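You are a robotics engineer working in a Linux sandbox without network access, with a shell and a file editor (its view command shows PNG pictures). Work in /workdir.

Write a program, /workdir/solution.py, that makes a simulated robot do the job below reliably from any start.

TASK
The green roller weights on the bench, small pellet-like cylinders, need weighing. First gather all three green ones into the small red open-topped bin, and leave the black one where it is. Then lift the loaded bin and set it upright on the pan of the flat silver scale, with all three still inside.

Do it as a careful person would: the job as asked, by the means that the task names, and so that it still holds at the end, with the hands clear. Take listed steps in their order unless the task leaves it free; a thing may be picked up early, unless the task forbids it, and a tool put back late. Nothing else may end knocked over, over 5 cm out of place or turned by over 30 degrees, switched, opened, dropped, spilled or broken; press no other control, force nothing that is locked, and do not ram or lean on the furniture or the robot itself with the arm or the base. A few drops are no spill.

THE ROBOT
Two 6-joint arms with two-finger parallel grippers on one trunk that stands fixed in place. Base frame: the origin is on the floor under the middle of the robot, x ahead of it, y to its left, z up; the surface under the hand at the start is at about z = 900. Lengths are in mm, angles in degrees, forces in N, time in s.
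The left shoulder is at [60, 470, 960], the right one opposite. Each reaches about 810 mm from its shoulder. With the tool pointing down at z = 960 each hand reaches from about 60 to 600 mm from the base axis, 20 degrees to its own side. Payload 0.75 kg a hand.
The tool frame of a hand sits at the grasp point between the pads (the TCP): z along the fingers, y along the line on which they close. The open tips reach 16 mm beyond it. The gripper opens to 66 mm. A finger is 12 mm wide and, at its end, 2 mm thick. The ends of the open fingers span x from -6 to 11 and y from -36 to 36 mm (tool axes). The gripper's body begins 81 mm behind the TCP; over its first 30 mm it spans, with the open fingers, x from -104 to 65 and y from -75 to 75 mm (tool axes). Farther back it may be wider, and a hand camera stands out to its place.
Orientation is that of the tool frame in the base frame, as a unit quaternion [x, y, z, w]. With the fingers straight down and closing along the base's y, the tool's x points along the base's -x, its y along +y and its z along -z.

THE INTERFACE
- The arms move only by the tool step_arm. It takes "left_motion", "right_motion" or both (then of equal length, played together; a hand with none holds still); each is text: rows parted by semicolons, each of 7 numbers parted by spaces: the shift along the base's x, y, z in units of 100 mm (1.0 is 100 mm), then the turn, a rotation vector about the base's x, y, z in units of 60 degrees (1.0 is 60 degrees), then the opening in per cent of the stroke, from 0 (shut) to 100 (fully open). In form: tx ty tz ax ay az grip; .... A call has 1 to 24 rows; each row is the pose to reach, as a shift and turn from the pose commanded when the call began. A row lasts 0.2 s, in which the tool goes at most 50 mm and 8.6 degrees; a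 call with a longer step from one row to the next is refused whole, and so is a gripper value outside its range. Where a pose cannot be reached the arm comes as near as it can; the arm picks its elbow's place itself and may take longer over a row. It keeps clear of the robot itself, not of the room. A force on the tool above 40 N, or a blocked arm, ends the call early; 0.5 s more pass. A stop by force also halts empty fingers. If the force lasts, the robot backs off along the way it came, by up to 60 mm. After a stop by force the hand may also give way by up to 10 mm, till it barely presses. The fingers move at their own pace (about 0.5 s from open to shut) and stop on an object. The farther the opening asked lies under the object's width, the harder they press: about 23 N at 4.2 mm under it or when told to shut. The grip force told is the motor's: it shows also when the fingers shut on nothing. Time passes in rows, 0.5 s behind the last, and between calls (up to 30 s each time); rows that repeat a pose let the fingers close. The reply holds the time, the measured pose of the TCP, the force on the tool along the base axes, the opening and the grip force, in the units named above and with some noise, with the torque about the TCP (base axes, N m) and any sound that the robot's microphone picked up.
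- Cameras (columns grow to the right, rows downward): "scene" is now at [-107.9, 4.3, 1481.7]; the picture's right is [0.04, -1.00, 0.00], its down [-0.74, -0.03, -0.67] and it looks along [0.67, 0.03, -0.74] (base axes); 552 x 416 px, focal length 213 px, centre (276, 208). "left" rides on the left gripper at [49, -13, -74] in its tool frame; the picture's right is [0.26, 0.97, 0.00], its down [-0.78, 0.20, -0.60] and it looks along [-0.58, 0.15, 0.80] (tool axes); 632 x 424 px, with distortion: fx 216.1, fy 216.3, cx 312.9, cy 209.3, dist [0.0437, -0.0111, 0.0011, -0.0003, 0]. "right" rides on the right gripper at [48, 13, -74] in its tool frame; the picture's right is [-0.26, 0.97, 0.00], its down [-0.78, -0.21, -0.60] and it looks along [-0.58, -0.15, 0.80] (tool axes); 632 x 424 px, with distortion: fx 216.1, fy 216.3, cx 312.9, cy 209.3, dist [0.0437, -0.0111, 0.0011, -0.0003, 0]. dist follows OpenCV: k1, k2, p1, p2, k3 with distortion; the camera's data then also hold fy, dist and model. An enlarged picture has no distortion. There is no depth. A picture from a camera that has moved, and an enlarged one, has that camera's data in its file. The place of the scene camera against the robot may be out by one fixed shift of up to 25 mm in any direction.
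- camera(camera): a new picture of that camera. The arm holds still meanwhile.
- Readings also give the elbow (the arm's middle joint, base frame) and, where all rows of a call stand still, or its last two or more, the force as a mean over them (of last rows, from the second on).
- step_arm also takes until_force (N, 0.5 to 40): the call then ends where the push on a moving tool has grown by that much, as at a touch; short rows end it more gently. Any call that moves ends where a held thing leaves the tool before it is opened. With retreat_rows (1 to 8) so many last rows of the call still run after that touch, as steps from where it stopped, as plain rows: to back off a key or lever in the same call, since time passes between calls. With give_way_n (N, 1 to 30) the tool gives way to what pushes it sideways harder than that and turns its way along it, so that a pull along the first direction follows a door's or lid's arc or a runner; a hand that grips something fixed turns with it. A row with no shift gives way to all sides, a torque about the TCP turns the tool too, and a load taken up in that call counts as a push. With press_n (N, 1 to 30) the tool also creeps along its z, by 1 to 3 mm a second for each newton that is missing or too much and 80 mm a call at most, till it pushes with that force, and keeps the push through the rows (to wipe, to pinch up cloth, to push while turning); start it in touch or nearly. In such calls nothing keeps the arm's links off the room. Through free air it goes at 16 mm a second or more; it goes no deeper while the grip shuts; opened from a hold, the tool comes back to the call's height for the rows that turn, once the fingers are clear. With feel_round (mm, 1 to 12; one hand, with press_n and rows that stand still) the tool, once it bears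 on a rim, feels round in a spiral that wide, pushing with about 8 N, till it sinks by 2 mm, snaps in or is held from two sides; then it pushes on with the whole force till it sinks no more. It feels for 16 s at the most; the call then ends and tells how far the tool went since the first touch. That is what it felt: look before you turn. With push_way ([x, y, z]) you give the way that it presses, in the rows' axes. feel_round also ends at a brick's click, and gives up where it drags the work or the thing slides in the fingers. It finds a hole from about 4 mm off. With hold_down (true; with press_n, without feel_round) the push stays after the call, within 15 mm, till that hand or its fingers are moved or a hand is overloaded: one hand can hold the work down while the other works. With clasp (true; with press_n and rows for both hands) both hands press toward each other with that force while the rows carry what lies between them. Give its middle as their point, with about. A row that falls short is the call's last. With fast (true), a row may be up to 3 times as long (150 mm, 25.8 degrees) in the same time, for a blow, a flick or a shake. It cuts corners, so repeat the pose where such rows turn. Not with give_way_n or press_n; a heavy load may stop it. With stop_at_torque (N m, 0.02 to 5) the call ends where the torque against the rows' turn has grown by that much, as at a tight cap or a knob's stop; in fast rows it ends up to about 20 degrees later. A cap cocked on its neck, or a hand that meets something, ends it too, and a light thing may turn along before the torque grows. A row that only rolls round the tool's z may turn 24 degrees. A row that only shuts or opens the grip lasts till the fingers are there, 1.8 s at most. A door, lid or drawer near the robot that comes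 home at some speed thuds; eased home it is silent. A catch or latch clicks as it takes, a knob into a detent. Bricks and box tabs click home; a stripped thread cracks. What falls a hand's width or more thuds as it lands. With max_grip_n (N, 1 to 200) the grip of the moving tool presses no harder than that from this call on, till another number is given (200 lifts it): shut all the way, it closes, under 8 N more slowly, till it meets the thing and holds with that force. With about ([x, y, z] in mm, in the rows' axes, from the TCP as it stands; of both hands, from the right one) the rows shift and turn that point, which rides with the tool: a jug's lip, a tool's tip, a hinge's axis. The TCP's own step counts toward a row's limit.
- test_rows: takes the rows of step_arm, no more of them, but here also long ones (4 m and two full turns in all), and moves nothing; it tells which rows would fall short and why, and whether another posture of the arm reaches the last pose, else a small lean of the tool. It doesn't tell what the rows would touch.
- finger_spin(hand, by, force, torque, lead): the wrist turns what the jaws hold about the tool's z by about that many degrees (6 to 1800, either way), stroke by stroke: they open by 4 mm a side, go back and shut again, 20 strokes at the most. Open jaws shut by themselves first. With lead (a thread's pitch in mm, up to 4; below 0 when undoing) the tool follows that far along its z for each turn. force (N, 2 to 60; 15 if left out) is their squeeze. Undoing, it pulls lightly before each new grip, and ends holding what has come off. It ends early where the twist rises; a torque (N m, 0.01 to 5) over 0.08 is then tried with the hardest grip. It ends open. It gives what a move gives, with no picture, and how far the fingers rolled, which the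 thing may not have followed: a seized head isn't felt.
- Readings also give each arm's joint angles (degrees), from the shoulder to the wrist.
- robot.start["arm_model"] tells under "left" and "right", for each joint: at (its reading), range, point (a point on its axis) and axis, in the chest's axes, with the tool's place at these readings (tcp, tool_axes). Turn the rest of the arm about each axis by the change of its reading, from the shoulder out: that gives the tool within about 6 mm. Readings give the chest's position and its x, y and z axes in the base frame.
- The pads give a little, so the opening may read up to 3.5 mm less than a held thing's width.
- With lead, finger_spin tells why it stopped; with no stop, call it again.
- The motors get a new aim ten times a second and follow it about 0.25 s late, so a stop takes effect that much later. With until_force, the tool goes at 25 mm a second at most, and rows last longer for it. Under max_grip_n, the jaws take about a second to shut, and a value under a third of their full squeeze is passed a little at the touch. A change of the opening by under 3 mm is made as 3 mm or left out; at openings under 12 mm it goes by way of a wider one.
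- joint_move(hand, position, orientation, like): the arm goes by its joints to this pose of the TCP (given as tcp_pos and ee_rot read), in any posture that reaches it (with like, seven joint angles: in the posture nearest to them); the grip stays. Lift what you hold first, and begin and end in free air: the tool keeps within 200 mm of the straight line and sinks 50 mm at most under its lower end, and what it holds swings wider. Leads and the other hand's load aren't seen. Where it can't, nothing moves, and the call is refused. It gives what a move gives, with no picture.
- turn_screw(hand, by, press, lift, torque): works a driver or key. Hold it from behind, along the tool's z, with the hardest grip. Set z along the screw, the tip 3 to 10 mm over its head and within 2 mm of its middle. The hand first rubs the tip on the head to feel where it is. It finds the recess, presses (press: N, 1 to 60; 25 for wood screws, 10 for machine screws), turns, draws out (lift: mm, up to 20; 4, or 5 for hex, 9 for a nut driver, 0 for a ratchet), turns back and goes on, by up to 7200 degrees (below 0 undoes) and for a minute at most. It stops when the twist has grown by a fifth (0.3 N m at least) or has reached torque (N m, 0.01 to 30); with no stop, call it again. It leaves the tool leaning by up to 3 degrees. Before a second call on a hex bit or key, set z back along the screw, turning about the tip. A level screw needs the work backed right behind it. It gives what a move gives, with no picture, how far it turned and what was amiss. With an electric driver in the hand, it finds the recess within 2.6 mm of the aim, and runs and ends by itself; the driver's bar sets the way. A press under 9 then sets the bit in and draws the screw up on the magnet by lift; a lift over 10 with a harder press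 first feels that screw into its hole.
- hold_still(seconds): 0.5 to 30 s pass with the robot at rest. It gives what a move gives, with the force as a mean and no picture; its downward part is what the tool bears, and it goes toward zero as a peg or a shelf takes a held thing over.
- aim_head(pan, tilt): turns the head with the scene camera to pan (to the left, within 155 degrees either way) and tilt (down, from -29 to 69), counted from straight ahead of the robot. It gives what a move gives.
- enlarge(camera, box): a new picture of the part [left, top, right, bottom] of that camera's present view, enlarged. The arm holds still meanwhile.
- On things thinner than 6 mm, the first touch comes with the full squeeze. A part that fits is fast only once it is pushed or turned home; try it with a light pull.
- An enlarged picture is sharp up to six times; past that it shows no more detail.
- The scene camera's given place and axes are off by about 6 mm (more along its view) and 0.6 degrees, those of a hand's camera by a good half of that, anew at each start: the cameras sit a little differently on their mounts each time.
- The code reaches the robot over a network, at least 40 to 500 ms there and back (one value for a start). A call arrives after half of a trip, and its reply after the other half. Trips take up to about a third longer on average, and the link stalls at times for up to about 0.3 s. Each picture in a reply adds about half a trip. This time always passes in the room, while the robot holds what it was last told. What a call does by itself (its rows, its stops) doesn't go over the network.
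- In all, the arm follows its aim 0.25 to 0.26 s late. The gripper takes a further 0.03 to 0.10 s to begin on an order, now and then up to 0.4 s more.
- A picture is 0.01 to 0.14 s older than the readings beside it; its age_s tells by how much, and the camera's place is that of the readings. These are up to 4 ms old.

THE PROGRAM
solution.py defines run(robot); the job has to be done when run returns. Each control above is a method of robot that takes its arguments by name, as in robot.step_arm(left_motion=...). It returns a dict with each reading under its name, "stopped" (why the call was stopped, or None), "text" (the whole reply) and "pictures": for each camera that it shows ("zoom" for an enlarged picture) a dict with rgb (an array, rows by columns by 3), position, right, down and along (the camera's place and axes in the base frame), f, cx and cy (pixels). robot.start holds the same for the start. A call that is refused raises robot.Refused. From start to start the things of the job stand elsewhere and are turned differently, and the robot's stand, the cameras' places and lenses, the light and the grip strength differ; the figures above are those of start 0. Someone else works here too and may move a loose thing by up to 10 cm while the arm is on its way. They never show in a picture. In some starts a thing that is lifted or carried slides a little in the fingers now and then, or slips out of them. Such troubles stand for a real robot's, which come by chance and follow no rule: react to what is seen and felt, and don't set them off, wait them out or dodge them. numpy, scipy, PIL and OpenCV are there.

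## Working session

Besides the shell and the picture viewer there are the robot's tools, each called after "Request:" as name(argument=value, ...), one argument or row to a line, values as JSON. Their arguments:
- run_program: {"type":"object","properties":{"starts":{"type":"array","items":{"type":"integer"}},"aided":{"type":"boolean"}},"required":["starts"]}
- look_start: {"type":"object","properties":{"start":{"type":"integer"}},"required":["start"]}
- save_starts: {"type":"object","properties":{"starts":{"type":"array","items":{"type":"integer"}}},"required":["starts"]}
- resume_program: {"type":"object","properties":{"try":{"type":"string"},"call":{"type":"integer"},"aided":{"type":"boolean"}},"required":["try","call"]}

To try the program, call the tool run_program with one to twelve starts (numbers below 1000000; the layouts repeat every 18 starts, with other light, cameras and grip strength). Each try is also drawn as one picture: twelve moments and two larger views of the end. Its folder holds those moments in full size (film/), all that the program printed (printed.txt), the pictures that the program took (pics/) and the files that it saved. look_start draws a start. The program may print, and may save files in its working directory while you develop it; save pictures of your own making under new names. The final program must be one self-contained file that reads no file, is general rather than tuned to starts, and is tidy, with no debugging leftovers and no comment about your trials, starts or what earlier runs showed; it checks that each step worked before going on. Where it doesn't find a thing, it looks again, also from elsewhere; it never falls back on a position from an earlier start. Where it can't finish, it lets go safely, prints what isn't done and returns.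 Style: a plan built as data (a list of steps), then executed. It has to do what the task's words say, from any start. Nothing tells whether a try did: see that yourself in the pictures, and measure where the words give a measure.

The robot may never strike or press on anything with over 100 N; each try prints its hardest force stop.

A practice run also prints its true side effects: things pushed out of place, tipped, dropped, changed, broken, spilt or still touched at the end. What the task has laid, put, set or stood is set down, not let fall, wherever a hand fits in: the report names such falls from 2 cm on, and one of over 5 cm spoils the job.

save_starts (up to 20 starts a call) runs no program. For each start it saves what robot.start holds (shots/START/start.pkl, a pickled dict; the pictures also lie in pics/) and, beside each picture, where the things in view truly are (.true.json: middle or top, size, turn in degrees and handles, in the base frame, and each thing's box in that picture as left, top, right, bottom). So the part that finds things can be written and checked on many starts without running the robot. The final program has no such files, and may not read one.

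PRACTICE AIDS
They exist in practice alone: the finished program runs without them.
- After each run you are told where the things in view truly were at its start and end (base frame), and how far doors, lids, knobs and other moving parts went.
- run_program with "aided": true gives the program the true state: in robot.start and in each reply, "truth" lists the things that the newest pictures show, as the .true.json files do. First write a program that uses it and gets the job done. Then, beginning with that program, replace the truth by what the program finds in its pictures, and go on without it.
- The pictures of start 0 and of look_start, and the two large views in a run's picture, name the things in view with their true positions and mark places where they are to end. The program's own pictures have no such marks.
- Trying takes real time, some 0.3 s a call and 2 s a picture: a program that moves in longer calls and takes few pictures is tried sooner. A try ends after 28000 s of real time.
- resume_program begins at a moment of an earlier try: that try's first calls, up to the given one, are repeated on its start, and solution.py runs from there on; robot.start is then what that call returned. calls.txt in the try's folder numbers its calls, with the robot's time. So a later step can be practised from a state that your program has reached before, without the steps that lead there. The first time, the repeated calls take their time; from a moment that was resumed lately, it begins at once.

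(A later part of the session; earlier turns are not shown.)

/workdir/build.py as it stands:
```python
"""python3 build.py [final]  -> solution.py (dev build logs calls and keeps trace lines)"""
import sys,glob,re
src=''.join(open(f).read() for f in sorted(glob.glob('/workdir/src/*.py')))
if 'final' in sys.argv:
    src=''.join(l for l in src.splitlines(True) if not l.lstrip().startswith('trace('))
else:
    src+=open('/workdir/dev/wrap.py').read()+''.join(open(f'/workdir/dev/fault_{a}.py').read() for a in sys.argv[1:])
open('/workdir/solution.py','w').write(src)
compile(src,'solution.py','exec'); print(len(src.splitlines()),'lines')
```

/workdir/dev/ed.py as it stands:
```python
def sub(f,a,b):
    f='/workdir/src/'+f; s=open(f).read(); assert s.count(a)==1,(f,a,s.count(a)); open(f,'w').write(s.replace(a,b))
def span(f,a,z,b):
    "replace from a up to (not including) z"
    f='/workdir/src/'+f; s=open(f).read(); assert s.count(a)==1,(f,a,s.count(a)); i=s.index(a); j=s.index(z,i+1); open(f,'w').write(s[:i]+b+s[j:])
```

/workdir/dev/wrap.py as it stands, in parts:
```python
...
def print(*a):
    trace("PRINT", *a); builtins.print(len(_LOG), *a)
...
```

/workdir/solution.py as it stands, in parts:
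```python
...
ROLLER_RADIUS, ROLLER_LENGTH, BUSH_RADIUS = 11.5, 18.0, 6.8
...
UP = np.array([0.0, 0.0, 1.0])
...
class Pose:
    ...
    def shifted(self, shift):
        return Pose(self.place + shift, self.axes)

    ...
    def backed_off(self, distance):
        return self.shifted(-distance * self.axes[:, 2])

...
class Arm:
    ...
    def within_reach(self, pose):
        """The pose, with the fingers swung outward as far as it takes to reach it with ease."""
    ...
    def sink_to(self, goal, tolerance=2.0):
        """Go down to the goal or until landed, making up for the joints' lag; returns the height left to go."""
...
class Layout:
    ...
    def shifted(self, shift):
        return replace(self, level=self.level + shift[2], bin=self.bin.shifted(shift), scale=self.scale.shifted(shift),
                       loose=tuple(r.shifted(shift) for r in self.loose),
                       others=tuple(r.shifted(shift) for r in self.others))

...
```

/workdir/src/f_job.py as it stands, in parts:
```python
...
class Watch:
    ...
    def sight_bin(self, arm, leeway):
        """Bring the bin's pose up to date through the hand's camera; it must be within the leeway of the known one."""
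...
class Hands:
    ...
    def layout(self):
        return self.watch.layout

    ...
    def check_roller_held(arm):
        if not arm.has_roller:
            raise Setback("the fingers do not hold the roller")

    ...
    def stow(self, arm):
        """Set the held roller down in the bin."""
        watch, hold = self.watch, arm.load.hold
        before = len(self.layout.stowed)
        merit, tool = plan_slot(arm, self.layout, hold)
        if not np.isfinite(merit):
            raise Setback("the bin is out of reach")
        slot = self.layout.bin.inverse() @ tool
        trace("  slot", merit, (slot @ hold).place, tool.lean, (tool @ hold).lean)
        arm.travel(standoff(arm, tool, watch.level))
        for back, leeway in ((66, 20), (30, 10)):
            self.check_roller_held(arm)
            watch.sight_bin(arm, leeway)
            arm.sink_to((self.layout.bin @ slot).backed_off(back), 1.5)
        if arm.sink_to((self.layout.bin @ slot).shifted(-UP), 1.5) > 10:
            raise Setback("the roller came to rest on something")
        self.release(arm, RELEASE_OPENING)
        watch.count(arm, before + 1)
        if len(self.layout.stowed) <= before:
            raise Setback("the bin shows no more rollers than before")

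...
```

View /workdir/runs/015_start158/film.png

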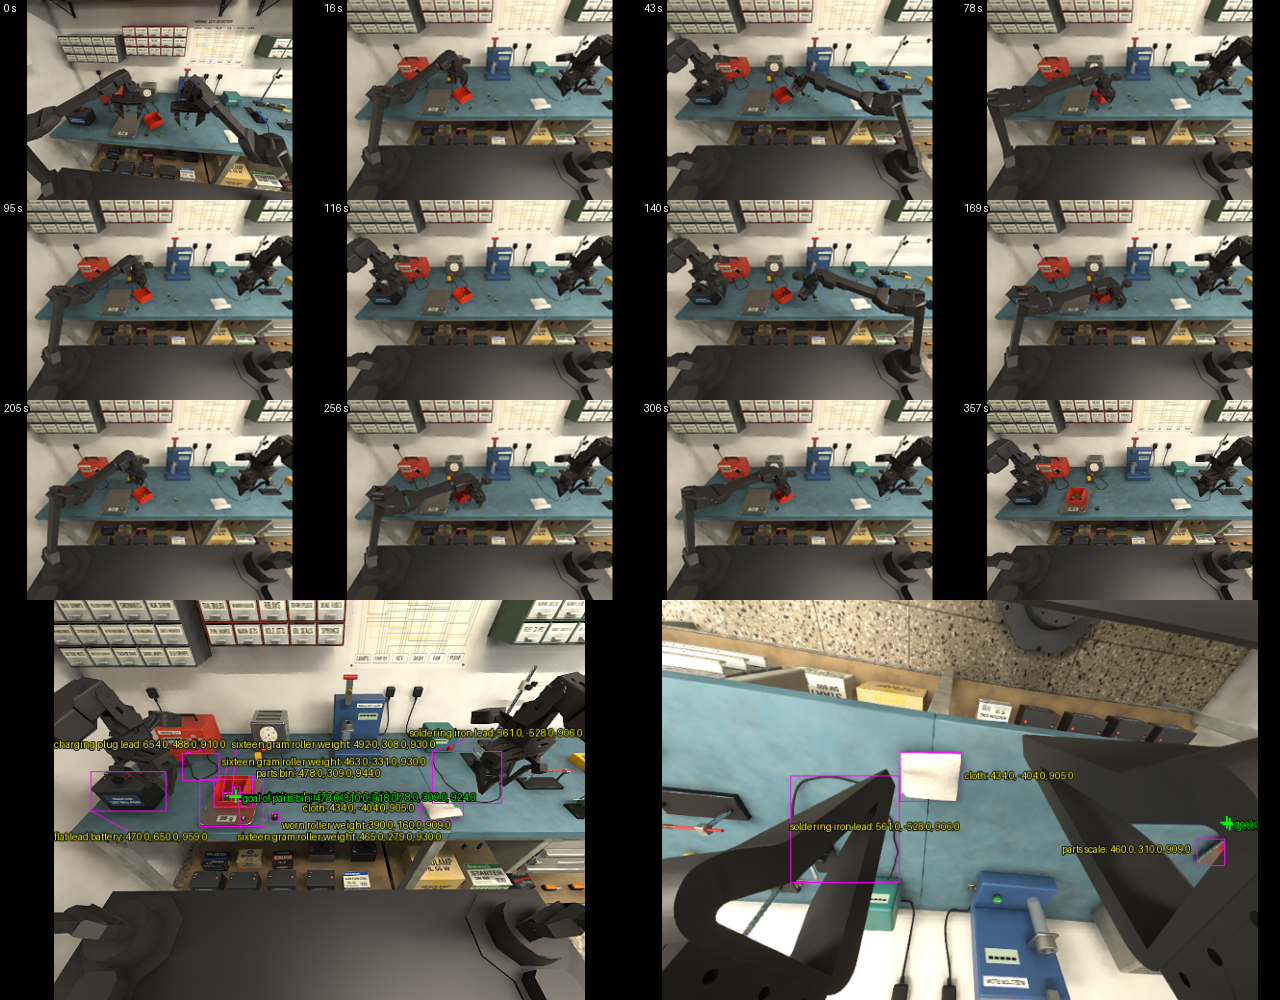

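Request:
run_program(
  starts=[144,145,146,147,148,149,150,151,152],
  aided=false,
)

```text
start 144: the program ran to its end; ended at 357 s after 190 calls; force stops 0; side effects: none; picture: runs/016_start144/film.png
truly, at the start (base frame, mm): sixteen gram roller weight middle [452.0, -115.0, 909.0], turned 143.0 degrees; parts bin middle [468.0, 72.0, 926.0], turned -91.0 degrees; sixteen gram roller weight middle [365.0, -4.0, 909.0], turned -86.0 degrees; sixteen gram roller weight middle [501.0, -87.0, 909.0], turned 48.0 degrees; parts scale pan top [428.0, 260.0, 918.0], turned -90.0 degrees; parts scale tare button middle [324.0, 205.0, 919.0], slid to -0.0 (shut 0.0, open 2.0); worn roller weight middle [340.0, 110.0, 909.0], turned 90.0 degrees; parts scale middle [410.0, 260.0, 909.0], turned -90.0 degrees; test plug lead middle [606.0, 117.0, 910.0]; test plug middle [630.0, 210.0, 942.0], turned 90.0 degrees; cloth middle [384.0, -454.0, 905.0], its own corners [[425.0, -503.0, 901.0], [428.0, -497.0, 902.0], [431.0, -493.0, 903.0], [424.0, -497.0, 906.0]], 29% lying open
truly, at the end (base frame, mm): sixteen gram roller weight middle [433.0, 277.0, 930.0], turned 133.0 degrees; parts bin middle [429.0, 260.0, 944.0], turned -90.0 degrees; sixteen gram roller weight middle [426.0, 235.0, 930.0], turned -119.0 degrees; sixteen gram roller weight middle [402.0, 267.0, 930.0], turned 124.0 degrees; parts scale pan top [428.0, 260.0, 918.0], turned -90.0 degrees; cloth middle [384.0, -454.0, 905.0], its own corners [[425.0, -503.0, 901.0], [428.0, -497.0, 902.0], [431.0, -493.0, 903.0], [424.0, -497.0, 906.0]], 29% lying open; parts scale middle [410.0, 260.0, 909.0], turned -90.0 degrees; flat lead battery middle [420.0, 600.0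, 959.0], turned -90.0 degrees; worn roller weight middle [340.0, 110.0, 909.0], turned 90.0 degrees; soldering iron lead middle [511.0, -578.0, 906.0]; charging plug lead middle [604.0, 438.0, 910.0]; test plug middle [630.0, 210.0, 942.0], turned 90.0 degrees; charging plug middle [630.0, 530.0, 942.0], turned 90.0 degrees
truly, parts that move: parts scale tare button slides from 0 (shut) to 2 (open) mm: -0 at the start, -0 to -0 on the way, -0 at the end; load key slides from 0 (shut) to 4 (open) mm: -0 at the start, -0 to -0 on the way, -0 at the end; injector fuel head turns from 0 (shut) to 85 (open) degrees: 85 at the start, 85 to 85 on the way, 85 at the end; injector test key slides from 0 (shut) to 4 (open) mm: -0 at the start, -0 to -0 on the way, -0 at the end; charger mode dial turns from 0 (shut) to 120 (open) degrees: 0 at the start, 0 to 0 on the way, 0 at the end
Done: the bin stands on the pan with the three green rollers.

start 145: the program ran to its end; ended at 446 s after 211 calls; force stops 0; side effects: none; picture: runs/016_start145/film.png
truly, at the start (base frame, mm): sixteen gram roller weight middle [575.0, -68.0, 909.0], turned 59.0 degrees; parts bin middle [466.0, 38.0, 926.0], turned 166.0 degrees; sixteen gram roller weight middle [373.0, -151.0, 909.0], turned 179.0 degrees; sixteen gram roller weight middle [505.0, -153.0, 909.0], turned 81.0 degrees; parts scale pan top [428.0, 210.0, 918.0], turned -90.0 degrees; parts scale tare button middle [324.0, 155.0, 919.0], slid to -0.0 (shut 0.0, open 2.0); worn roller weight middle [340.0, 60.0, 909.0], turned 90.0 degrees; parts scale middle [410.0, 210.0, 909.0], turned -90.0 degrees; cloth middle [384.0, -504.0, 905.0], its own corners [[425.0, -553.0, 901.0],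 [428.0, -547.0, 902.0], [431.0, -543.0, 903.0], [424.0, -547.0, 906.0]], 29% lying open; soldering iron lead middle [511.0, -628.0, 906.0]; soldering iron middle [597.0, -744.0, 940.0], turned -90.0 degrees; solder reel middle [360.0, -952.0, 937.0], turned -90.0 degrees; test plug lead middle [606.0, 67.0, 910.0]; test plug middle [630.0, 160.0, 942.0], turned 90.0 degrees; wire splice in its holder middle [500.0, -920.0, 935.0], turned -90.0 degrees
truly, at the end (base frame, mm): sixteen gram roller weight middle [424.0, 202.0, 930.0], turned 121.0 degrees; parts bin middle [430.0, 208.0, 944.0], turned 179.0 degrees; sixteen gram roller weight middle [455.0, 217.0, 930.0], turned -110.0 degrees; sixteen gram roller weight middle [423.0, 236.0, 930.0], turned 74.0 degrees; parts scale pan top [428.0, 210.0, 918.0], turned -90.0 degrees; flat lead battery middle [420.0, 550.0, 959.0], turned -90.0 degrees; cloth middle [384.0, -504.0, 905.0], its own corners [[425.0, -553.0, 901.0], [428.0, -547.0, 902.0], [431.0, -543.0, 903.0], [424.0, -547.0, 906.0]], 29% lying open; parts scale middle [410.0, 210.0, 909.0], turned -90.0 degrees; charging plug lead middle [604.0, 388.0, 910.0]; worn roller weight middle [340.0, 60.0, 909.0], turned 90.0 degrees; charging plug middle [630.0, 480.0, 942.0], turned 90.0 degrees; soldering iron lead middle [511.0, -628.0, 906.0]; charger mode dial middle [690.0, 430.0, 969.0], turned to 0.0 degrees (shut 0.0, open 120.0); test plug middle [630.0, 160.0, 942.0], turned 90.0 degrees
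truly, parts that move: parts scale tare button slides from 0 (shut) to 2 (open) mm: -0 at the start, -0 to -0 on the way, -0 at the end; load key slides from 0 (shut) to 4 (open) mm: -0 at the start, -0 to -0 on the way, -0 at the end; injector fuel head turns from 0 (shut) to 85 (open) degrees: 85 at the start, 85 to 85 on the way, 85 at the end; injector test key slides from 0 (shut) to 4 (open) mm: -0 at the start, -0 to -0 on the way, -0 at the end; charger mode dial turns from 0 (shut) to 120 (open) degrees: 0 at the start, 0 to 0 on the way, 0 at the end
Done: the bin stands on the pan with the three green rollers.

start 146: the program ran to its end; ended at 320 s after 157 calls; force stops 0; side effects: none; picture: runs/016_start146/film.png
truly, at the start (base frame, mm): sixteen gram roller weight middle [453.0, -49.0, 909.0], turned 90.0 degrees; parts bin middle [458.0, 53.0, 926.0], turned -23.0 degrees; sixteen gram roller weight middle [364.0, -64.0, 909.0], turned 91.0 degrees; sixteen gram roller weight middle [329.0, 70.0, 909.0], turned 4.0 degrees; parts scale pan top [428.0, 310.0, 918.0], turned -90.0 degrees; worn roller weight middle [340.0, 160.0, 909.0], turned 90.0 degrees; parts scale tare button middle [324.0, 255.0, 919.0], slid to -0.0 (shut 0.0, open 2.0); cloth middle [384.0, -404.0, 905.0], its own corners [[425.0, -453.0, 901.0], [428.0, -447.0, 902.0], [431.0, -443.0, 903.0], [424.0, -447.0, 906.0]], 29% lying open; parts scale middle [410.0, 310.0, 909.0], turned -90.0 degrees; soldering iron lead middle [511.0, -528.0, 906.0]; test plug lead middle [606.0, 167.0, 910.0]; soldering iron middle [597.0, -644.0, 940.0], turned -90.0 degrees; test plug middle [630.0, 260.0, 942.0], turned 90.0 degrees
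truly, at the end (base frame, mm): sixteen gram roller weight middle [394.0, 321.0, 930.0], turned 151.0 degrees; parts bin middle [429.0, 311.0, 944.0], turned 1.0 degrees; sixteen gram roller weight middle [449.0, 317.0, 930.0], turned 168.0 degrees; sixteen gram roller weight middle [422.0, 293.0, 930.0], turned 60.0 degrees; parts scale pan top [428.0, 310.0, 918.0], turned -90.0 degrees; cloth middle [384.0, -404.0, 905.0], its own corners [[425.0, -453.0, 901.0], [428.0, -447.0, 902.0], [431.0, -443.0, 903.0], [424.0, -447.0, 906.0]], 29% lying open; parts scale middle [410.0, 310.0, 909.0], turned -90.0 degrees; worn roller weight middle [340.0, 160.0, 909.0], turned 90.0 degrees; flat lead battery middle [420.0, 650.0, 959.0], turned -90.0 degrees; soldering iron lead middle [511.0, -528.0, 906.0]; charging plug lead middle [604.0, 488.0, 910.0]; test plug middle [630.0, 260.0, 942.0], turned 90.0 degrees; soldering iron middle [597.0, -644.0, 940.0], turned -90.0 degrees
truly, parts that move: parts scale tare button slides from 0 (shut) to 2 (open) mm: -0 at the start, -0 to -0 on the way, -0 at the end; load key slides from 0 (shut) to 4 (open) mm: -0 at the start, -0 to -0 on the way, -0 at the end; injector fuel head turns from 0 (shut) to 85 (open) degrees: 85 at the start, 85 to 85 on the way, 85 at the end; injector test key slides from 0 (shut) to 4 (open) mm: -0 at the start, -0 to -0 on the way, -0 at the end; charger mode dial turns from 0 (shut) to 120 (open) degrees: 0 at the start, 0 to 0 on the way, 0 at the end
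Done: the bin stands on the pan with the three green rollers.

start 147: the program ran to its end; ended at 396 s after 191 calls; force stops 0; side effects: none; picture: runs/016_start147/film.png
truly, at the start (base frame, mm): sixteen gram roller weight middle [495.0, -129.0, 909.0], turned 51.0 degrees; parts bin middle [546.0, 45.0, 926.0], turned 162.0 degrees; sixteen gram roller weight middle [431.0, -105.0, 909.0], turned 120.0 degrees; sixteen gram roller weight middle [442.0, -199.0, 909.0], turned -39.0 degrees; parts scale pan top [528.0, 210.0, 918.0], turned -90.0 degrees; parts scale tare button middle [424.0, 155.0, 919.0], slid to -0.0 (shut 0.0, open 2.0); worn roller weight middle [440.0, 60.0, 909.0], turned 90.0 degrees; parts scale middle [510.0, 210.0, 909.0], turned -90.0 degrees
truly, at the end (base frame, mm): sixteen gram roller weight middle [569.0, 230.0, 930.0], turned 103.0 degrees; parts bin middle [535.0, 209.0, 944.0], turned 179.0 degrees; sixteen gram roller weight middle [548.0, 200.0, 930.0], turned 162.0 degrees; sixteen gram roller weight middle [544.0, 246.0, 933.0], turned -93.0 degrees; parts scale pan top [528.0, 210.0, 918.0], turned -90.0 degrees; cloth middle [484.0, -504.0, 905.0], its own corners [[526.0, -553.0, 901.0], [528.0, -546.0, 902.0], [531.0, -543.0, 903.0], [525.0, -546.0, 906.0]], 29% lying open; flat lead battery middle [520.0, 550.0, 959.0], turned -90.0 degrees; parts scale middle [510.0, 210.0, 909.0], turned -90.0 degrees; worn roller weight middle [440.0, 60.0, 909.0], turned 90.0 degrees
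truly, parts that move: parts scale tare button slides from 0 (shut) to 2 (open) mm: -0 at the start, -0 to -0 on the way, -0 at the end; load key slides from 0 (shut) to 4 (open) mm: -0 at the start, -0 to -0 on the way, -0 at the end; charger mode dial turns from 0 (shut) to 120 (open) degrees: 0 at the start, 0 to 0 on the way, 0 at the end; injector fuel head turns from 0 (shut) to 85 (open) degrees: 85 at the start, 85 to 85 on the way, 85 at the end; injector test key slides from 0 (shut) to 4 (open) mm: -0 at the start, -0 to -0 on the way, -0 at the end
Done: the bin stands on the pan with the three green rollers.

start 148: the program ran to its end; ended at 278 s after 167 calls; force stops 0; side effects: none; picture: runs/016_start148/film.png
truly, at the start (base frame, mm): sixteen gram roller weight middle [413.0, -124.0, 909.0], turned 179.0 degrees; parts bin middle [441.0, 107.0, 926.0], turned 100.0 degrees; sixteen gram roller weight middle [331.0, 62.0, 909.0], turned -43.0 degrees; sixteen gram roller weight middle [325.0, 1.0, 909.0], turned 26.0 degrees; parts scale pan top [428.0, 310.0, 918.0], turned -90.0 degrees; parts scale tare button middle [324.0, 255.0, 919.0], slid to -0.0 (shut 0.0, open 2.0); worn roller weight middle [340.0, 160.0, 909.0], turned 90.0 degrees; cloth middle [384.0, -404.0, 905.0], its own corners [[425.0, -453.0, 901.0], [428.0, -447.0, 902.0], [431.0, -443.0, 903.0], [424.0, -447.0, 906.0]], 29% lying open; parts scale middle [410.0, 310.0, 909.0], turned -90.0 degrees; soldering iron lead middle [511.0, -528.0, 906.0]; soldering iron middle [597.0, -644.0, 940.0], turned -90.0 degrees; test plug lead middle [606.0, 167.0, 910.0]; test plug middle [630.0, 260.0, 942.0], turned 90.0 degrees
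truly, at the end (base frame, mm): sixteen gram roller weight middle [410.0, 311.0, 930.0], turned -113.0 degrees; parts bin middle [431.0, 309.0, 944.0], turned 90.0 degrees; sixteen gram roller weight middle [446.0, 319.0, 930.0], turned -75.0 degrees; sixteen gram roller weight middle [446.0, 284.0, 930.0], turned 7.0 degrees; parts scale pan top [428.0, 310.0, 918.0], turned -90.0 degrees; parts scale tare button middle [324.0, 255.0, 919.0], slid to -0.0 (shut 0.0, open 2.0); cloth middle [384.0, -404.0, 905.0], its own corners [[425.0, -453.0, 901.0], [428.0, -447.0, 902.0], [431.0, -443.0, 903.0], [424.0, -447.0, 906.0]], 29% lying open; parts scale middle [410.0, 310.0, 909.0], turned -90.0 degrees; worn roller weight middle [340.0, 160.0, 909.0], turned 90.0 degrees; flat lead battery middle [420.0, 650.0, 959.0], turned -90.0 degrees; soldering iron lead middle [511.0, -528.0, 906.0]; charging plug lead middle [604.0, 488.0, 910.0]; test plug middle [630.0, 260.0, 942.0], turned 90.0 degrees; soldering iron middle [597.0, -644.0, 940.0], turned -90.0 degrees
truly, parts that move: parts scale tare button slides from 0 (shut) to 2 (open) mm: -0 at the start, -0 to -0 on the way, -0 at the end; load key slides from 0 (shut) to 4 (open) mm: -0 at the start, -0 to -0 on the way, -0 at the end; injector fuel head turns from 0 (shut) to 85 (open) degrees: 85 at the start, 85 to 85 on the way, 85 at the end; injector test key slides from 0 (shut) to 4 (open) mm: -0 at the start, -0 to -0 on the way, -0 at the end; charger mode dial turns from 0 (shut) to 120 (open) degrees: 0 at the start, 0 to 0 on the way, 0 at the end
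Done: the bin stands on the pan with the three green rollers.

start 149: the program ran to its end; ended at 232 s after 141 calls; force stops 0; side effects: none; picture: runs/016_start149/film.png
truly, at the start (base frame, mm): sixteen gram roller weight middle [501.0, -35.0, 909.0], turned -76.0 degrees; parts bin middle [438.0, 209.0, 926.0], turned 0.0 degrees; sixteen gram roller weight middle [420.0, 22.0, 909.0], turned 89.0 degrees; sixteen gram roller weight middle [459.0, 2.0, 909.0], turned 105.0 degrees; parts scale pan top [428.0, 360.0, 918.0], turned -90.0 degrees; parts scale tare button middle [324.0, 305.0, 919.0], slid to -0.0 (shut 0.0, open 2.0); worn roller weight middle [340.0, 210.0, 909.0], turned 90.0 degrees; parts scale middle [410.0, 360.0, 909.0], turned -90.0 degrees; cloth middle [384.0, -354.0, 905.0], its own corners [[425.0, -403.0, 901.0], [428.0, -397.0, 902.0], [431.0, -393.0, 903.0], [424.0, -397.0, 906.0]], 29% lying open; soldering iron lead middle [511.0, -478.0, 906.0]; soldering iron middle [597.0, -594.0, 940.0], turned -90.0 degrees; test plug middle [630.0, 310.0, 942.0], turned 90.0 degrees; test plug lead middle [606.0, 217.0, 910.0]; solder reel middle [360.0, -802.0, 937.0], turned -90.0 degrees; wire splice in its holder middle [500.0, -770.0, 935.0], turned -90.0 degrees; load key middle [701.0, 300.0, 934.0], slid to -0.0 (shut 0.0, open 4.0)
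truly, at the end (base frame, mm): sixteen gram roller weight middle [426.0, 400.0, 930.0], turned -122.0 degrees; parts bin middle [430.0, 362.0, 944.0], turned 0.0 degrees; sixteen gram roller weight middle [454.0, 363.0, 930.0], turned 154.0 degrees; sixteen gram roller weight middle [429.0, 340.0, 930.0], turned 65.0 degrees; parts scale pan top [428.0, 360.0, 918.0], turned -90.0 degrees; parts scale middle [410.0, 360.0, 909.0], turned -90.0 degrees; cloth middle [384.0, -354.0, 905.0], its own corners [[425.0, -403.0, 901.0], [428.0, -397.0, 902.0], [431.0, -393.0, 903.0], [424.0, -397.0, 906.0]], 29% lying open; worn roller weight middle [340.0, 210.0, 909.0], turned 90.0 degrees; soldering iron lead middle [511.0, -478.0, 906.0]; flat lead battery middle [420.0, 700.0, 959.0], turned -90.0 degrees; test plug middle [630.0, 310.0, 942.0], turned 90.0 degrees; soldering iron middle [597.0, -594.0, 940.0], turned -90.0 degrees; charging plug lead middle [604.0, 538.0, 910.0]; test plug lead middle [606.0, 217.0, 910.0]
truly, parts that move: parts scale tare button slides from 0 (shut) to 2 (open) mm: -0 at the start, -0 to -0 on the way, -0 at the end; load key slides from 0 (shut) to 4 (open) mm: -0 at the start, -0 to -0 on the way, -0 at the end; injector fuel head turns from 0 (shut) to 85 (open) degrees: 85 at the start, 85 to 85 on the way, 85 at the end; charger mode dial turns from 0 (shut) to 120 (open) degrees: 0 at the start, 0 to 0 on the way, 0 at the end; injector test key slides from 0 (shut) to 4 (open) mm: -0 at the start, -0 to -0 on the way, -0 at the end
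Done: the bin stands on the pan with the three green rollers.

start 150: the program ran to its end; ended at 312 s after 149 calls; force stops 0; side effects: none; picture: runs/016_start150/film.png
truly, at the start (base frame, mm): sixteen gram roller weight middle [436.0, -181.0, 909.0], turned 39.0 degrees; parts bin middle [481.0, -20.0, 926.0], turned -101.0 degrees; sixteen gram roller weight middle [380.0, -54.0, 909.0], turned 49.0 degrees; sixteen gram roller weight middle [552.0, -152.0, 909.0], turned 75.0 degrees; parts scale pan top [478.0, 160.0, 918.0], turned -90.0 degrees; parts scale tare button middle [374.0, 105.0, 919.0], slid to -0.0 (shut 0.0, open 2.0); worn roller weight middle [390.0, 10.0, 909.0], turned 90.0 degrees; parts scale middle [460.0, 160.0, 909.0], turned -90.0 degrees; test plug lead middle [656.0, 17.0, 910.0]; test plug middle [680.0, 110.0, 942.0], turned 90.0 degrees
truly, at the end (base frame, mm): sixteen gram roller weight middle [466.0, 185.0, 930.0], turned 93.0 degrees; parts bin middle [480.0, 160.0, 944.0], turned -90.0 degrees; sixteen gram roller weight middle [510.0, 173.0, 930.0], turned 17.0 degrees; sixteen gram roller weight middle [466.0, 150.0, 930.0], turned 134.0 degrees; parts scale pan top [478.0, 160.0, 918.0], turned -90.0 degrees; flat lead battery middle [470.0, 500.0, 959.0], turned -90.0 degrees; cloth middle [434.0, -554.0, 905.0], its own corners [[476.0, -603.0, 901.0], [478.0, -596.0, 902.0], [481.0, -593.0, 903.0], [475.0, -596.0, 906.0]], 29% lying open; parts scale middle [460.0, 160.0, 909.0], turned -90.0 degrees; charging plug lead middle [654.0, 338.0, 910.0]; worn roller weight middle [390.0, 10.0, 909.0], turned 90.0 degrees
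truly, parts that move: parts scale tare button slides from 0 (shut) to 2 (open) mm: -0 at the start, -0 to -0 on the way, -0 at the end; load key slides from 0 (shut) to 4 (open) mm: -0 at the start, -0 to -0 on the way, -0 at the end; injector fuel head turns from 0 (shut) to 85 (open) degrees: 85 at the start, 85 to 85 on the way, 85 at the end; injector test key slides from 0 (shut) to 4 (open) mm: -0 at the start, -0 to -0 on the way, -0 at the end; charger mode dial turns from 0 (shut) to 120 (open) degrees: 0 at the start, 0 to 0 on the way, 0 at the end
Done: the bin stands on the pan with the three green rollers.

start 151: the program ran to its end; ended at 302 s after 171 calls; force stops 0; side effects: none; picture: runs/016_start151/film.png
truly, at the start (base frame, mm): sixteen gram roller weight middle [544.0, -53.0, 909.0], turned -21.0 degrees; parts bin middle [651.0, -174.0, 926.0], turned 112.0 degrees; sixteen gram roller weight middle [479.0, -79.0, 909.0], turned -89.0 degrees; sixteen gram roller weight middle [430.0, -163.0, 909.0], turned -109.0 degrees; parts scale pan top [528.0, 110.0, 918.0], turned -90.0 degrees; parts scale tare button middle [424.0, 55.0, 919.0], slid to -0.0 (shut 0.0, open 2.0); worn roller weight middle [440.0, -40.0, 909.0], turned 90.0 degrees; parts scale middle [510.0, 110.0, 909.0], turned -90.0 degrees
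truly, at the end (base frame, mm): sixteen gram roller weight middle [533.0, 102.0, 930.0], turned 22.0 degrees; parts bin middle [533.0, 109.0, 944.0], turned 179.0 degrees; sixteen gram roller weight middle [515.0, 129.0, 930.0], turned -31.0 degrees; sixteen gram roller weight middle [547.0, 134.0, 930.0], turned -75.0 degrees; parts scale pan top [528.0, 110.0, 918.0], turned -90.0 degrees; flat lead battery middle [520.0, 450.0, 959.0], turned -90.0 degrees; cloth middle [484.0, -604.0, 905.0], its own corners [[525.0, -653.0, 901.0], [528.0, -647.0, 902.0], [531.0, -643.0, 903.0], [524.0, -647.0, 906.0]], 29% lying open; parts scale middle [510.0, 110.0, 909.0], turned -90.0 degrees; worn roller weight middle [440.0, -40.0, 909.0], turned 90.0 degrees
truly, parts that move: parts scale tare button slides from 0 (shut) to 2 (open) mm: -0 at the start, -0 to -0 on the way, -0 at the end; injector test key slides from 0 (shut) to 4 (open) mm: -0 at the start, -0 to -0 on the way, -0 at the end; injector fuel head turns from 0 (shut) to 85 (open) degrees: 85 at the start, 85 to 85 on the way, 85 at the end; load key slides from 0 (shut) to 4 (open) mm: -0 at the start, -0 to -0 on the way, -0 at the end; springs drawer slides from 0 (shut) to 115 (open) mm: -0 at the start, -0 to -0 on the way, -0 at the end; charger mode dial turns from 0 (shut) to 120 (open) degrees: 0 at the start, 0 to 0 on the way, 0 at the end; oil seals drawer slides from 0 (shut) to 115 (open) mm: 0 at the start, 0 to 0 on the way, 0 at the end
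Done: the bin stands on the pan with the three green rollers.

start 152: the program ran to its end; ended at 314 s after 179 calls; force stops 0; side effects: none; picture: runs/016_start152/film.png
truly, at the start (base frame, mm): sixteen gram roller weight middle [510.0, -197.0, 909.0], turned -114.0 degrees; parts bin middle [450.0, 42.0, 926.0], turned 118.0 degrees; sixteen gram roller weight middle [308.0, -103.0, 909.0], turned -33.0 degrees; sixteen gram roller weight middle [349.0, -199.0, 909.0], turned 114.0 degrees; parts scale pan top [428.0, 210.0, 918.0], turned -90.0 degrees; parts scale tare button middle [324.0, 155.0, 919.0], slid to -0.0 (shut 0.0, open 2.0); worn roller weight middle [340.0, 60.0, 909.0], turned 90.0 degrees; parts scale middle [410.0, 210.0, 909.0], turned -90.0 degrees; test plug lead middle [606.0, 67.0, 910.0]; cloth middle [384.0, -504.0, 905.0], its own corners [[425.0, -553.0, 901.0], [428.0, -547.0, 902.0], [431.0, -543.0, 903.0], [424.0, -547.0, 906.0]], 29% lying open; test plug middle [630.0, 160.0, 942.0], turned 90.0 degrees; injector fuel head middle [735.0, -200.0, 1172.0], turned to 85.0 degrees (shut 0.0, open 85.0); injector test key middle [700.0, -300.0, 949.0], slid to -0.0 (shut 0.0, open 4.0)
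truly, at the end (base frame, mm): sixteen gram roller weight middle [456.0, 180.0, 930.0], turned -101.0 degrees; parts bin middle [429.0, 209.0, 944.0], turned 91.0 degrees; sixteen gram roller weight middle [423.0, 191.0, 930.0], turned -72.0 degrees; sixteen gram roller weight middle [447.0, 221.0, 930.0], turned 104.0 degrees; parts scale pan top [428.0, 210.0, 918.0], turned -90.0 degrees; cloth middle [384.0, -504.0, 905.0], its own corners [[425.0, -553.0, 901.0], [428.0, -547.0, 902.0], [431.0, -543.0, 903.0], [424.0, -547.0, 906.0]], 29% lying open; flat lead battery middle [420.0, 550.0, 959.0], turned -90.0 degrees; parts scale middle [410.0, 210.0, 909.0], turned -90.0 degrees; parts scale tare button middle [324.0, 155.0, 919.0], slid to -0.0 (shut 0.0, open 2.0); charging plug lead middle [604.0, 388.0, 910.0]; worn roller weight middle [340.0, 60.0, 909.0], turned 90.0 degrees; charging plug middle [630.0, 480.0, 942.0], turned 90.0 degrees; soldering iron lead middle [511.0, -628.0, 906.0]; charger mode dial middle [690.0, 430.0, 969.0], turned to 0.0 degrees (shut 0.0, open 120.0)
truly, parts that move: parts scale tare button slides from 0 (shut) to 2 (open) mm: -0 at the start, -0 to -0 on the way, -0 at the end; injector fuel head turns from 0 (shut) to 85 (open) degrees: 85 at the start, 85 to 85 on the way, 85 at the end; injector test key slides from 0 (shut) to 4 (open) mm: -0 at the start, -0 to -0 on the way, -0 at the end; charger mode dial turns from 0 (shut) to 120 (open) degrees: 0 at the start, 0 to 0 on the way, 0 at the end; load key slides from 0 (shut) to 4 (open) mm: -0 at the start, -0 to -0 on the way, -0 at the end
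Done: the bin stands on the pan with the three green rollers.
```

```bash
cd /workdir; ls runs/016_start147 runs/016_start147/pics | grep -v json | tr '\n' ' '; tail -50 runs/016_start147/calls.txt | cut -c1-110; cat montage.py | head -20
```

```text
runs/016_start147: calls.txt film film.png pics printed.txt solution.py  runs/016_start147/pics: 000_left.png 000_right.png 000_scene.png 005_scene.png 006_zoom.png 007_zoom.png 008_zoom.png 011_left.png 014_left.png 018_left.png 021_left.png 027_right.png 030_right.png 034_right.png 037_right.png 040_zoom.png 041_zoom.png 042_zoom.png 043_zoom.png 046_left.png 048_zoom.png 052_left.png 055_left.png 057_left.png 060_left.png 064_left.png 071_left.png 074_left.png 082_left.png 087_right.png 089_right.png 091_right.png 094_right.png 112_left.png 114_left.png 117_left.png 119_left.png 125_left.png 128_left.png 136_left.png 140_right.png 142_right.png 144_right.png 146_right.png 160_left.png 163_left.png 167_left.png 169_left.png 175_left.png 179_left.png 188_left.png 190_left.png 194_left.png 196_left.png 198_left.png 202_left.png 205_left.png 207_left.png 209_left.png 210_zoom.png 212_left.png 222_left.png 224_zoom.png 225_zoom.png 226_zoom.png 229_left.png 142 301.7 s step_arm
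143 303.2 s step_arm
144 304.2 s step_arm
145 304.6 s camera
146 307.3 s step_arm
147 308.8 s step_arm
148 311.1 s step_arm
149 312.5 s step_arm
150 314.9 s step_arm
151 316.3 s step_arm
152 319.0 s step_arm
153 319.4 s camera
154 324.8 s step_arm
155 325.1 s camera
156 331.1 s step_arm
157 333.1 s step_arm
158 333.5 s camera
159 336.2 s step_arm
160 336.6 s camera
161 340.3 s step_arm
162 340.6 s camera
163 343.7 s step_arm
164 345.2 s step_arm
165 347.8 s step_arm
166 348.2 s camera
167 351.1 s step_arm
168 351.4 s camera
169 354.4 s step_arm
170 354.7 s camera
171 357.6 s step_arm
172 357.9 s camera
173 358.6 s enlarge
174 360.7 s step_arm
175 361.1 s camera
176 363.3 s step_arm
177 364.8 s step_arm
178 365.8 s step_arm
179 367.2 s step_arm
180 369.7 s step_arm
181 371.1 s step_arm
182 376.7 s step_arm
183 377.8 s step_arm
184 378.1 s camera
185 382.8 s step_arm
186 383.1 s enlarge
187 383.6 s enlarge
188 385.3 s enlarge
189 390.6 s step_arm
190 390.9 s camera
191 395.8 s step_arm
import sys,cv2,numpy as np
def montage(files,out,cols=3,scale=1.0):
    ims=[cv2.imread(f) if isinstance(f,str) else f for f in files]
    h=max(i.shape[0] for i in ims);w=max(i.shape[1] for i in ims)
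    rows=(len(ims)+cols-1)//cols
    M=np.zeros((rows*h,cols*w,3),np.uint8)
    for k,i in enumerate(ims):
        M[k//cols*h:k//cols*h+i.shape[0],k%cols*w:k%cols*w+i.shape[1]]=i
    if scale!=1: M=cv2.resize(M,None,fx=scale,fy=scale,interpolation=cv2.INTER_AREA if scale<1 else cv2.INTER_CUBIC)
    cv2.imwrite(out,M)
if __name__=='__main__':
    montage(sys.argv[4:],sys.argv[1],int(sys.argv[2]),float(sys.argv[3]))
```

```bash
cd /workdir/runs/016_start147/pics && python3 /workdir/montage.py /workdir/m1.png 3 0.7 188_left.png 194_left.png 196_left.png 198_left.png 202_left.png 205_left.png 207_left.png 212_left.png 229_left.png
```

```text
(no output)
```

View /workdir/m1.png

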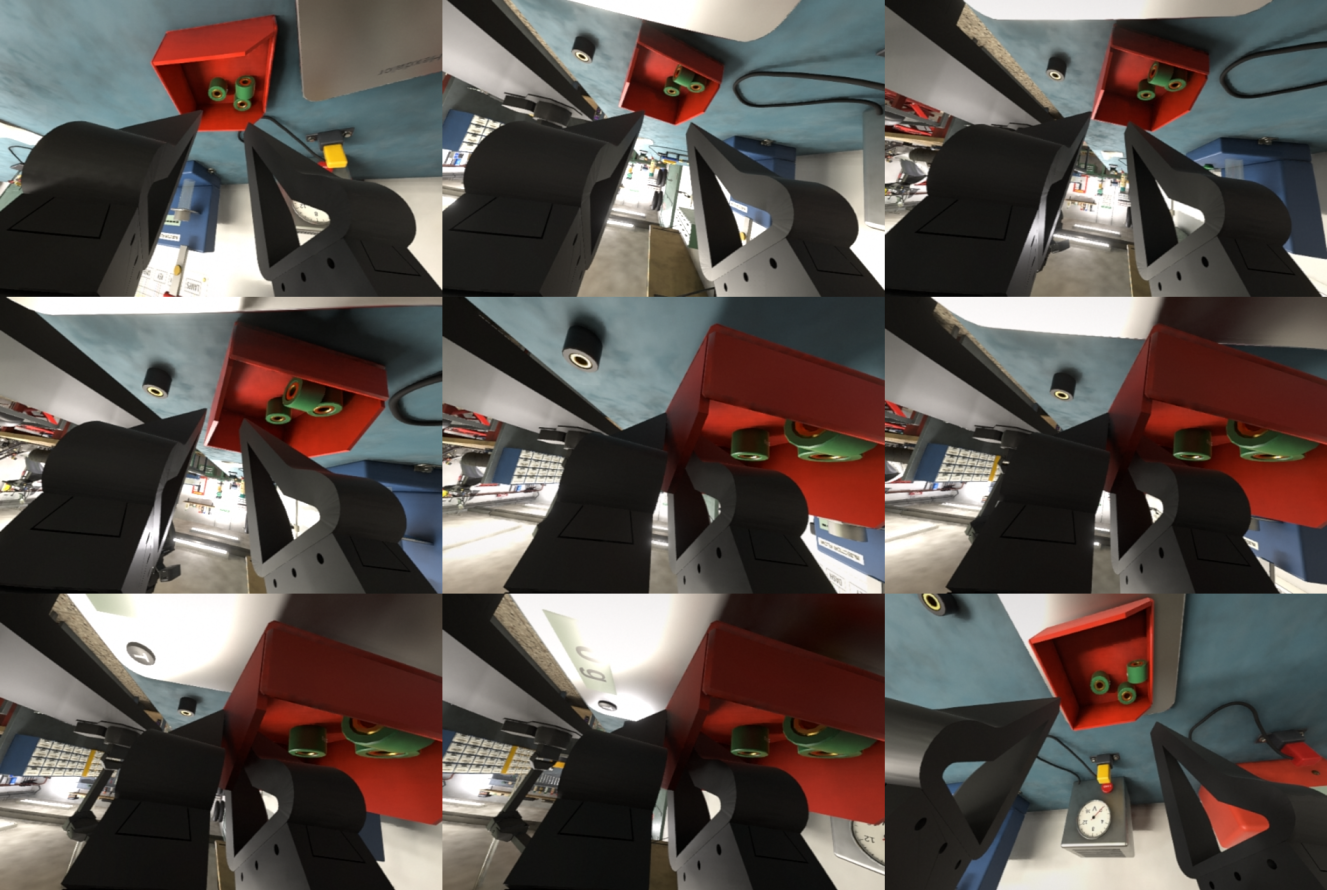

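```bash
cd /workdir/runs/016_start147/pics && python3 /workdir/montage.py /workdir/m1.png 3 0.7 082_left.png 125_left.png 128_left.png 136_left.png 167_left.png 169_left.png 175_left.png 179_left.png 188_left.png; sed -n 125,142p ../calls.txt
```

```text
125 267.0 s step_arm
126 272.6 s step_arm
127 277.9 s step_arm
128 278.3 s camera
129 281.3 s step_arm
130 281.7 s camera
131 284.2 s step_arm
132 285.6 s step_arm
133 287.1 s step_arm
134 287.4 s camera
135 289.7 s step_arm
136 290.0 s camera
137 291.8 s step_arm
138 294.3 s step_arm
139 295.9 s step_arm
140 299.3 s step_arm
141 299.6 s camera
142 301.7 s step_arm
```

View /workdir/m1.png

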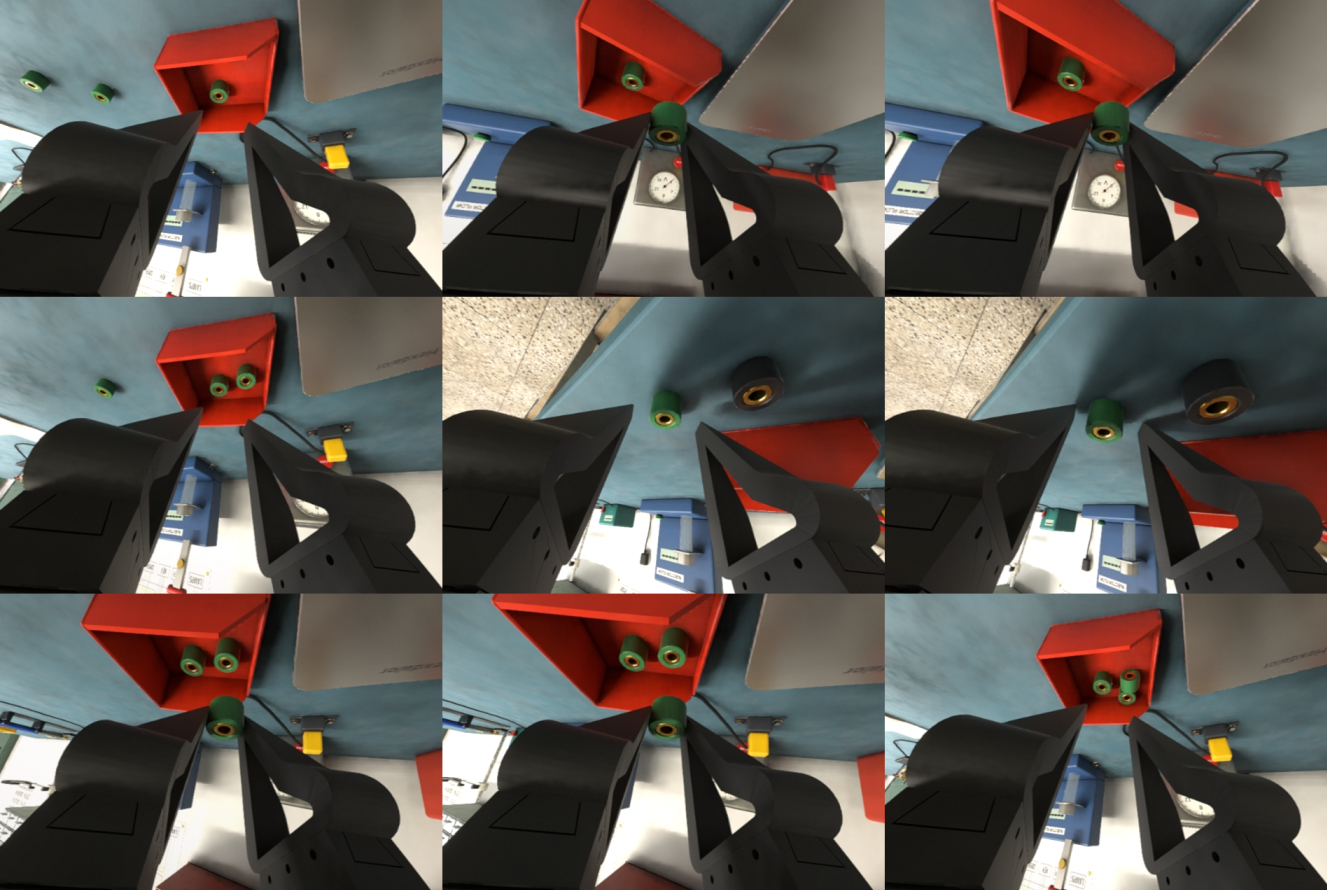

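```bash
cd /workdir && cp -r src bak/src7 && python3 - <<'EOF'
import sys; sys.path.insert(0,'dev')
from ed import *
sub('f_job.py','''        for back, leeway in ((66, 20), (30, 10)):
            self.check_roller_held(arm)
            watch.sight_bin(arm, leeway)
            arm.sink_to((self.layout.bin @ slot).backed_off(back), 1.5)
''','''        for waypoint, leeway in ((slot.backed_off(66), 20), (slot.shifted((ROLLER_LENGTH + 8) * UP), 10)):
            self.check_roller_held(arm)
            watch.sight_bin(arm, leeway)
            arm.sink_to(arm.within_reach(self.layout.bin @ waypoint), 1.5)
''')
sub('f_job.py','''        """Set the held roller down in the bin."""''','''        """Set the held roller down in the bin; the last stretch goes straight down, past the rollers that stand there."""''')
EOF
python3 build.py final && python3 dev/lint.py; grep -n -A22 "def stow" solution.py; python3 build.py; python3 -c "
print([(s, s%18) for s in (100011,230457,345678,456783,567891,678903,789015,890127,901239,512349,623451,734563)])"
```

```text
1705 lines
longest 122 over120 1
['        trials = [(level, 0)] + [(scale.place[2], step) for step in (0, 18, 36, 54) if apart(spot, scale.place) < 130]', '        for (floor, step), yaw in itertools.product(trials, range(0, 360, 18)):']
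1488:    def stow(self, arm):
1489-        """Set the held roller down in the bin; the last stretch goes straight down, past the rollers that stand there."""
1490-        watch, hold = self.watch, arm.load.hold
1491-        before = len(self.layout.stowed)
1492-        merit, tool = plan_slot(arm, self.layout, hold)
1493-        if not np.isfinite(merit):
1494-            raise Setback("the bin is out of reach")
1495-        slot = self.layout.bin.inverse() @ tool
1496-        arm.travel(standoff(arm, tool, watch.level))
1497-        for waypoint, leeway in ((slot.backed_off(66), 20), (slot.shifted((ROLLER_LENGTH + 8) * UP), 10)):
1498-            self.check_roller_held(arm)
1499-            watch.sight_bin(arm, leeway)
1500-            arm.sink_to(arm.within_reach(self.layout.bin @ waypoint), 1.5)
1501-        if arm.sink_to((self.layout.bin @ slot).shifted(-UP), 1.5) > 10:
1502-            raise Setback("the roller came to rest on something")
1503-        self.release(arm, RELEASE_OPENING)
1504-        watch.count(arm, before + 1)
1505-        if len(self.layout.stowed) <= before:
1506-            raise Setback("the bin shows no more rollers than before")
1507-
1508-    def lift_bin(self, arm, goal):
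1509-        """Pinch a wall of the bin, in a way that suits the carry to the goal, and lift it."""
1510-        watch = self.watch
1756 lines
[(100011, 3), (230457, 3), (345678, 6), (456783, 15), (567891, 9), (678903, 15), (789015, 3), (890127, 9), (901239, 15), (512349, 15), (623451, 3), (734563, 1)]
```

```bash
cd /workdir && python3 - <<'EOF'
import sys; sys.path.insert(0,'dev')
from ed import *
sub('f_job.py','''the last stretch goes straight down, past the rollers that stand there."""''','''the last stretch goes straight down, past those that stand there."""''')
import random; random.seed(5)
print([18*random.randrange(1000,55000)+l for l in (3,6,3,6,0,1,7,9,14,15)])
EOF
python3 build.py
```

```text
[752799, 319326, 893037, 440934, 956034, 832483, 890809, 787167, 643262, 52215]
1756 lines
```

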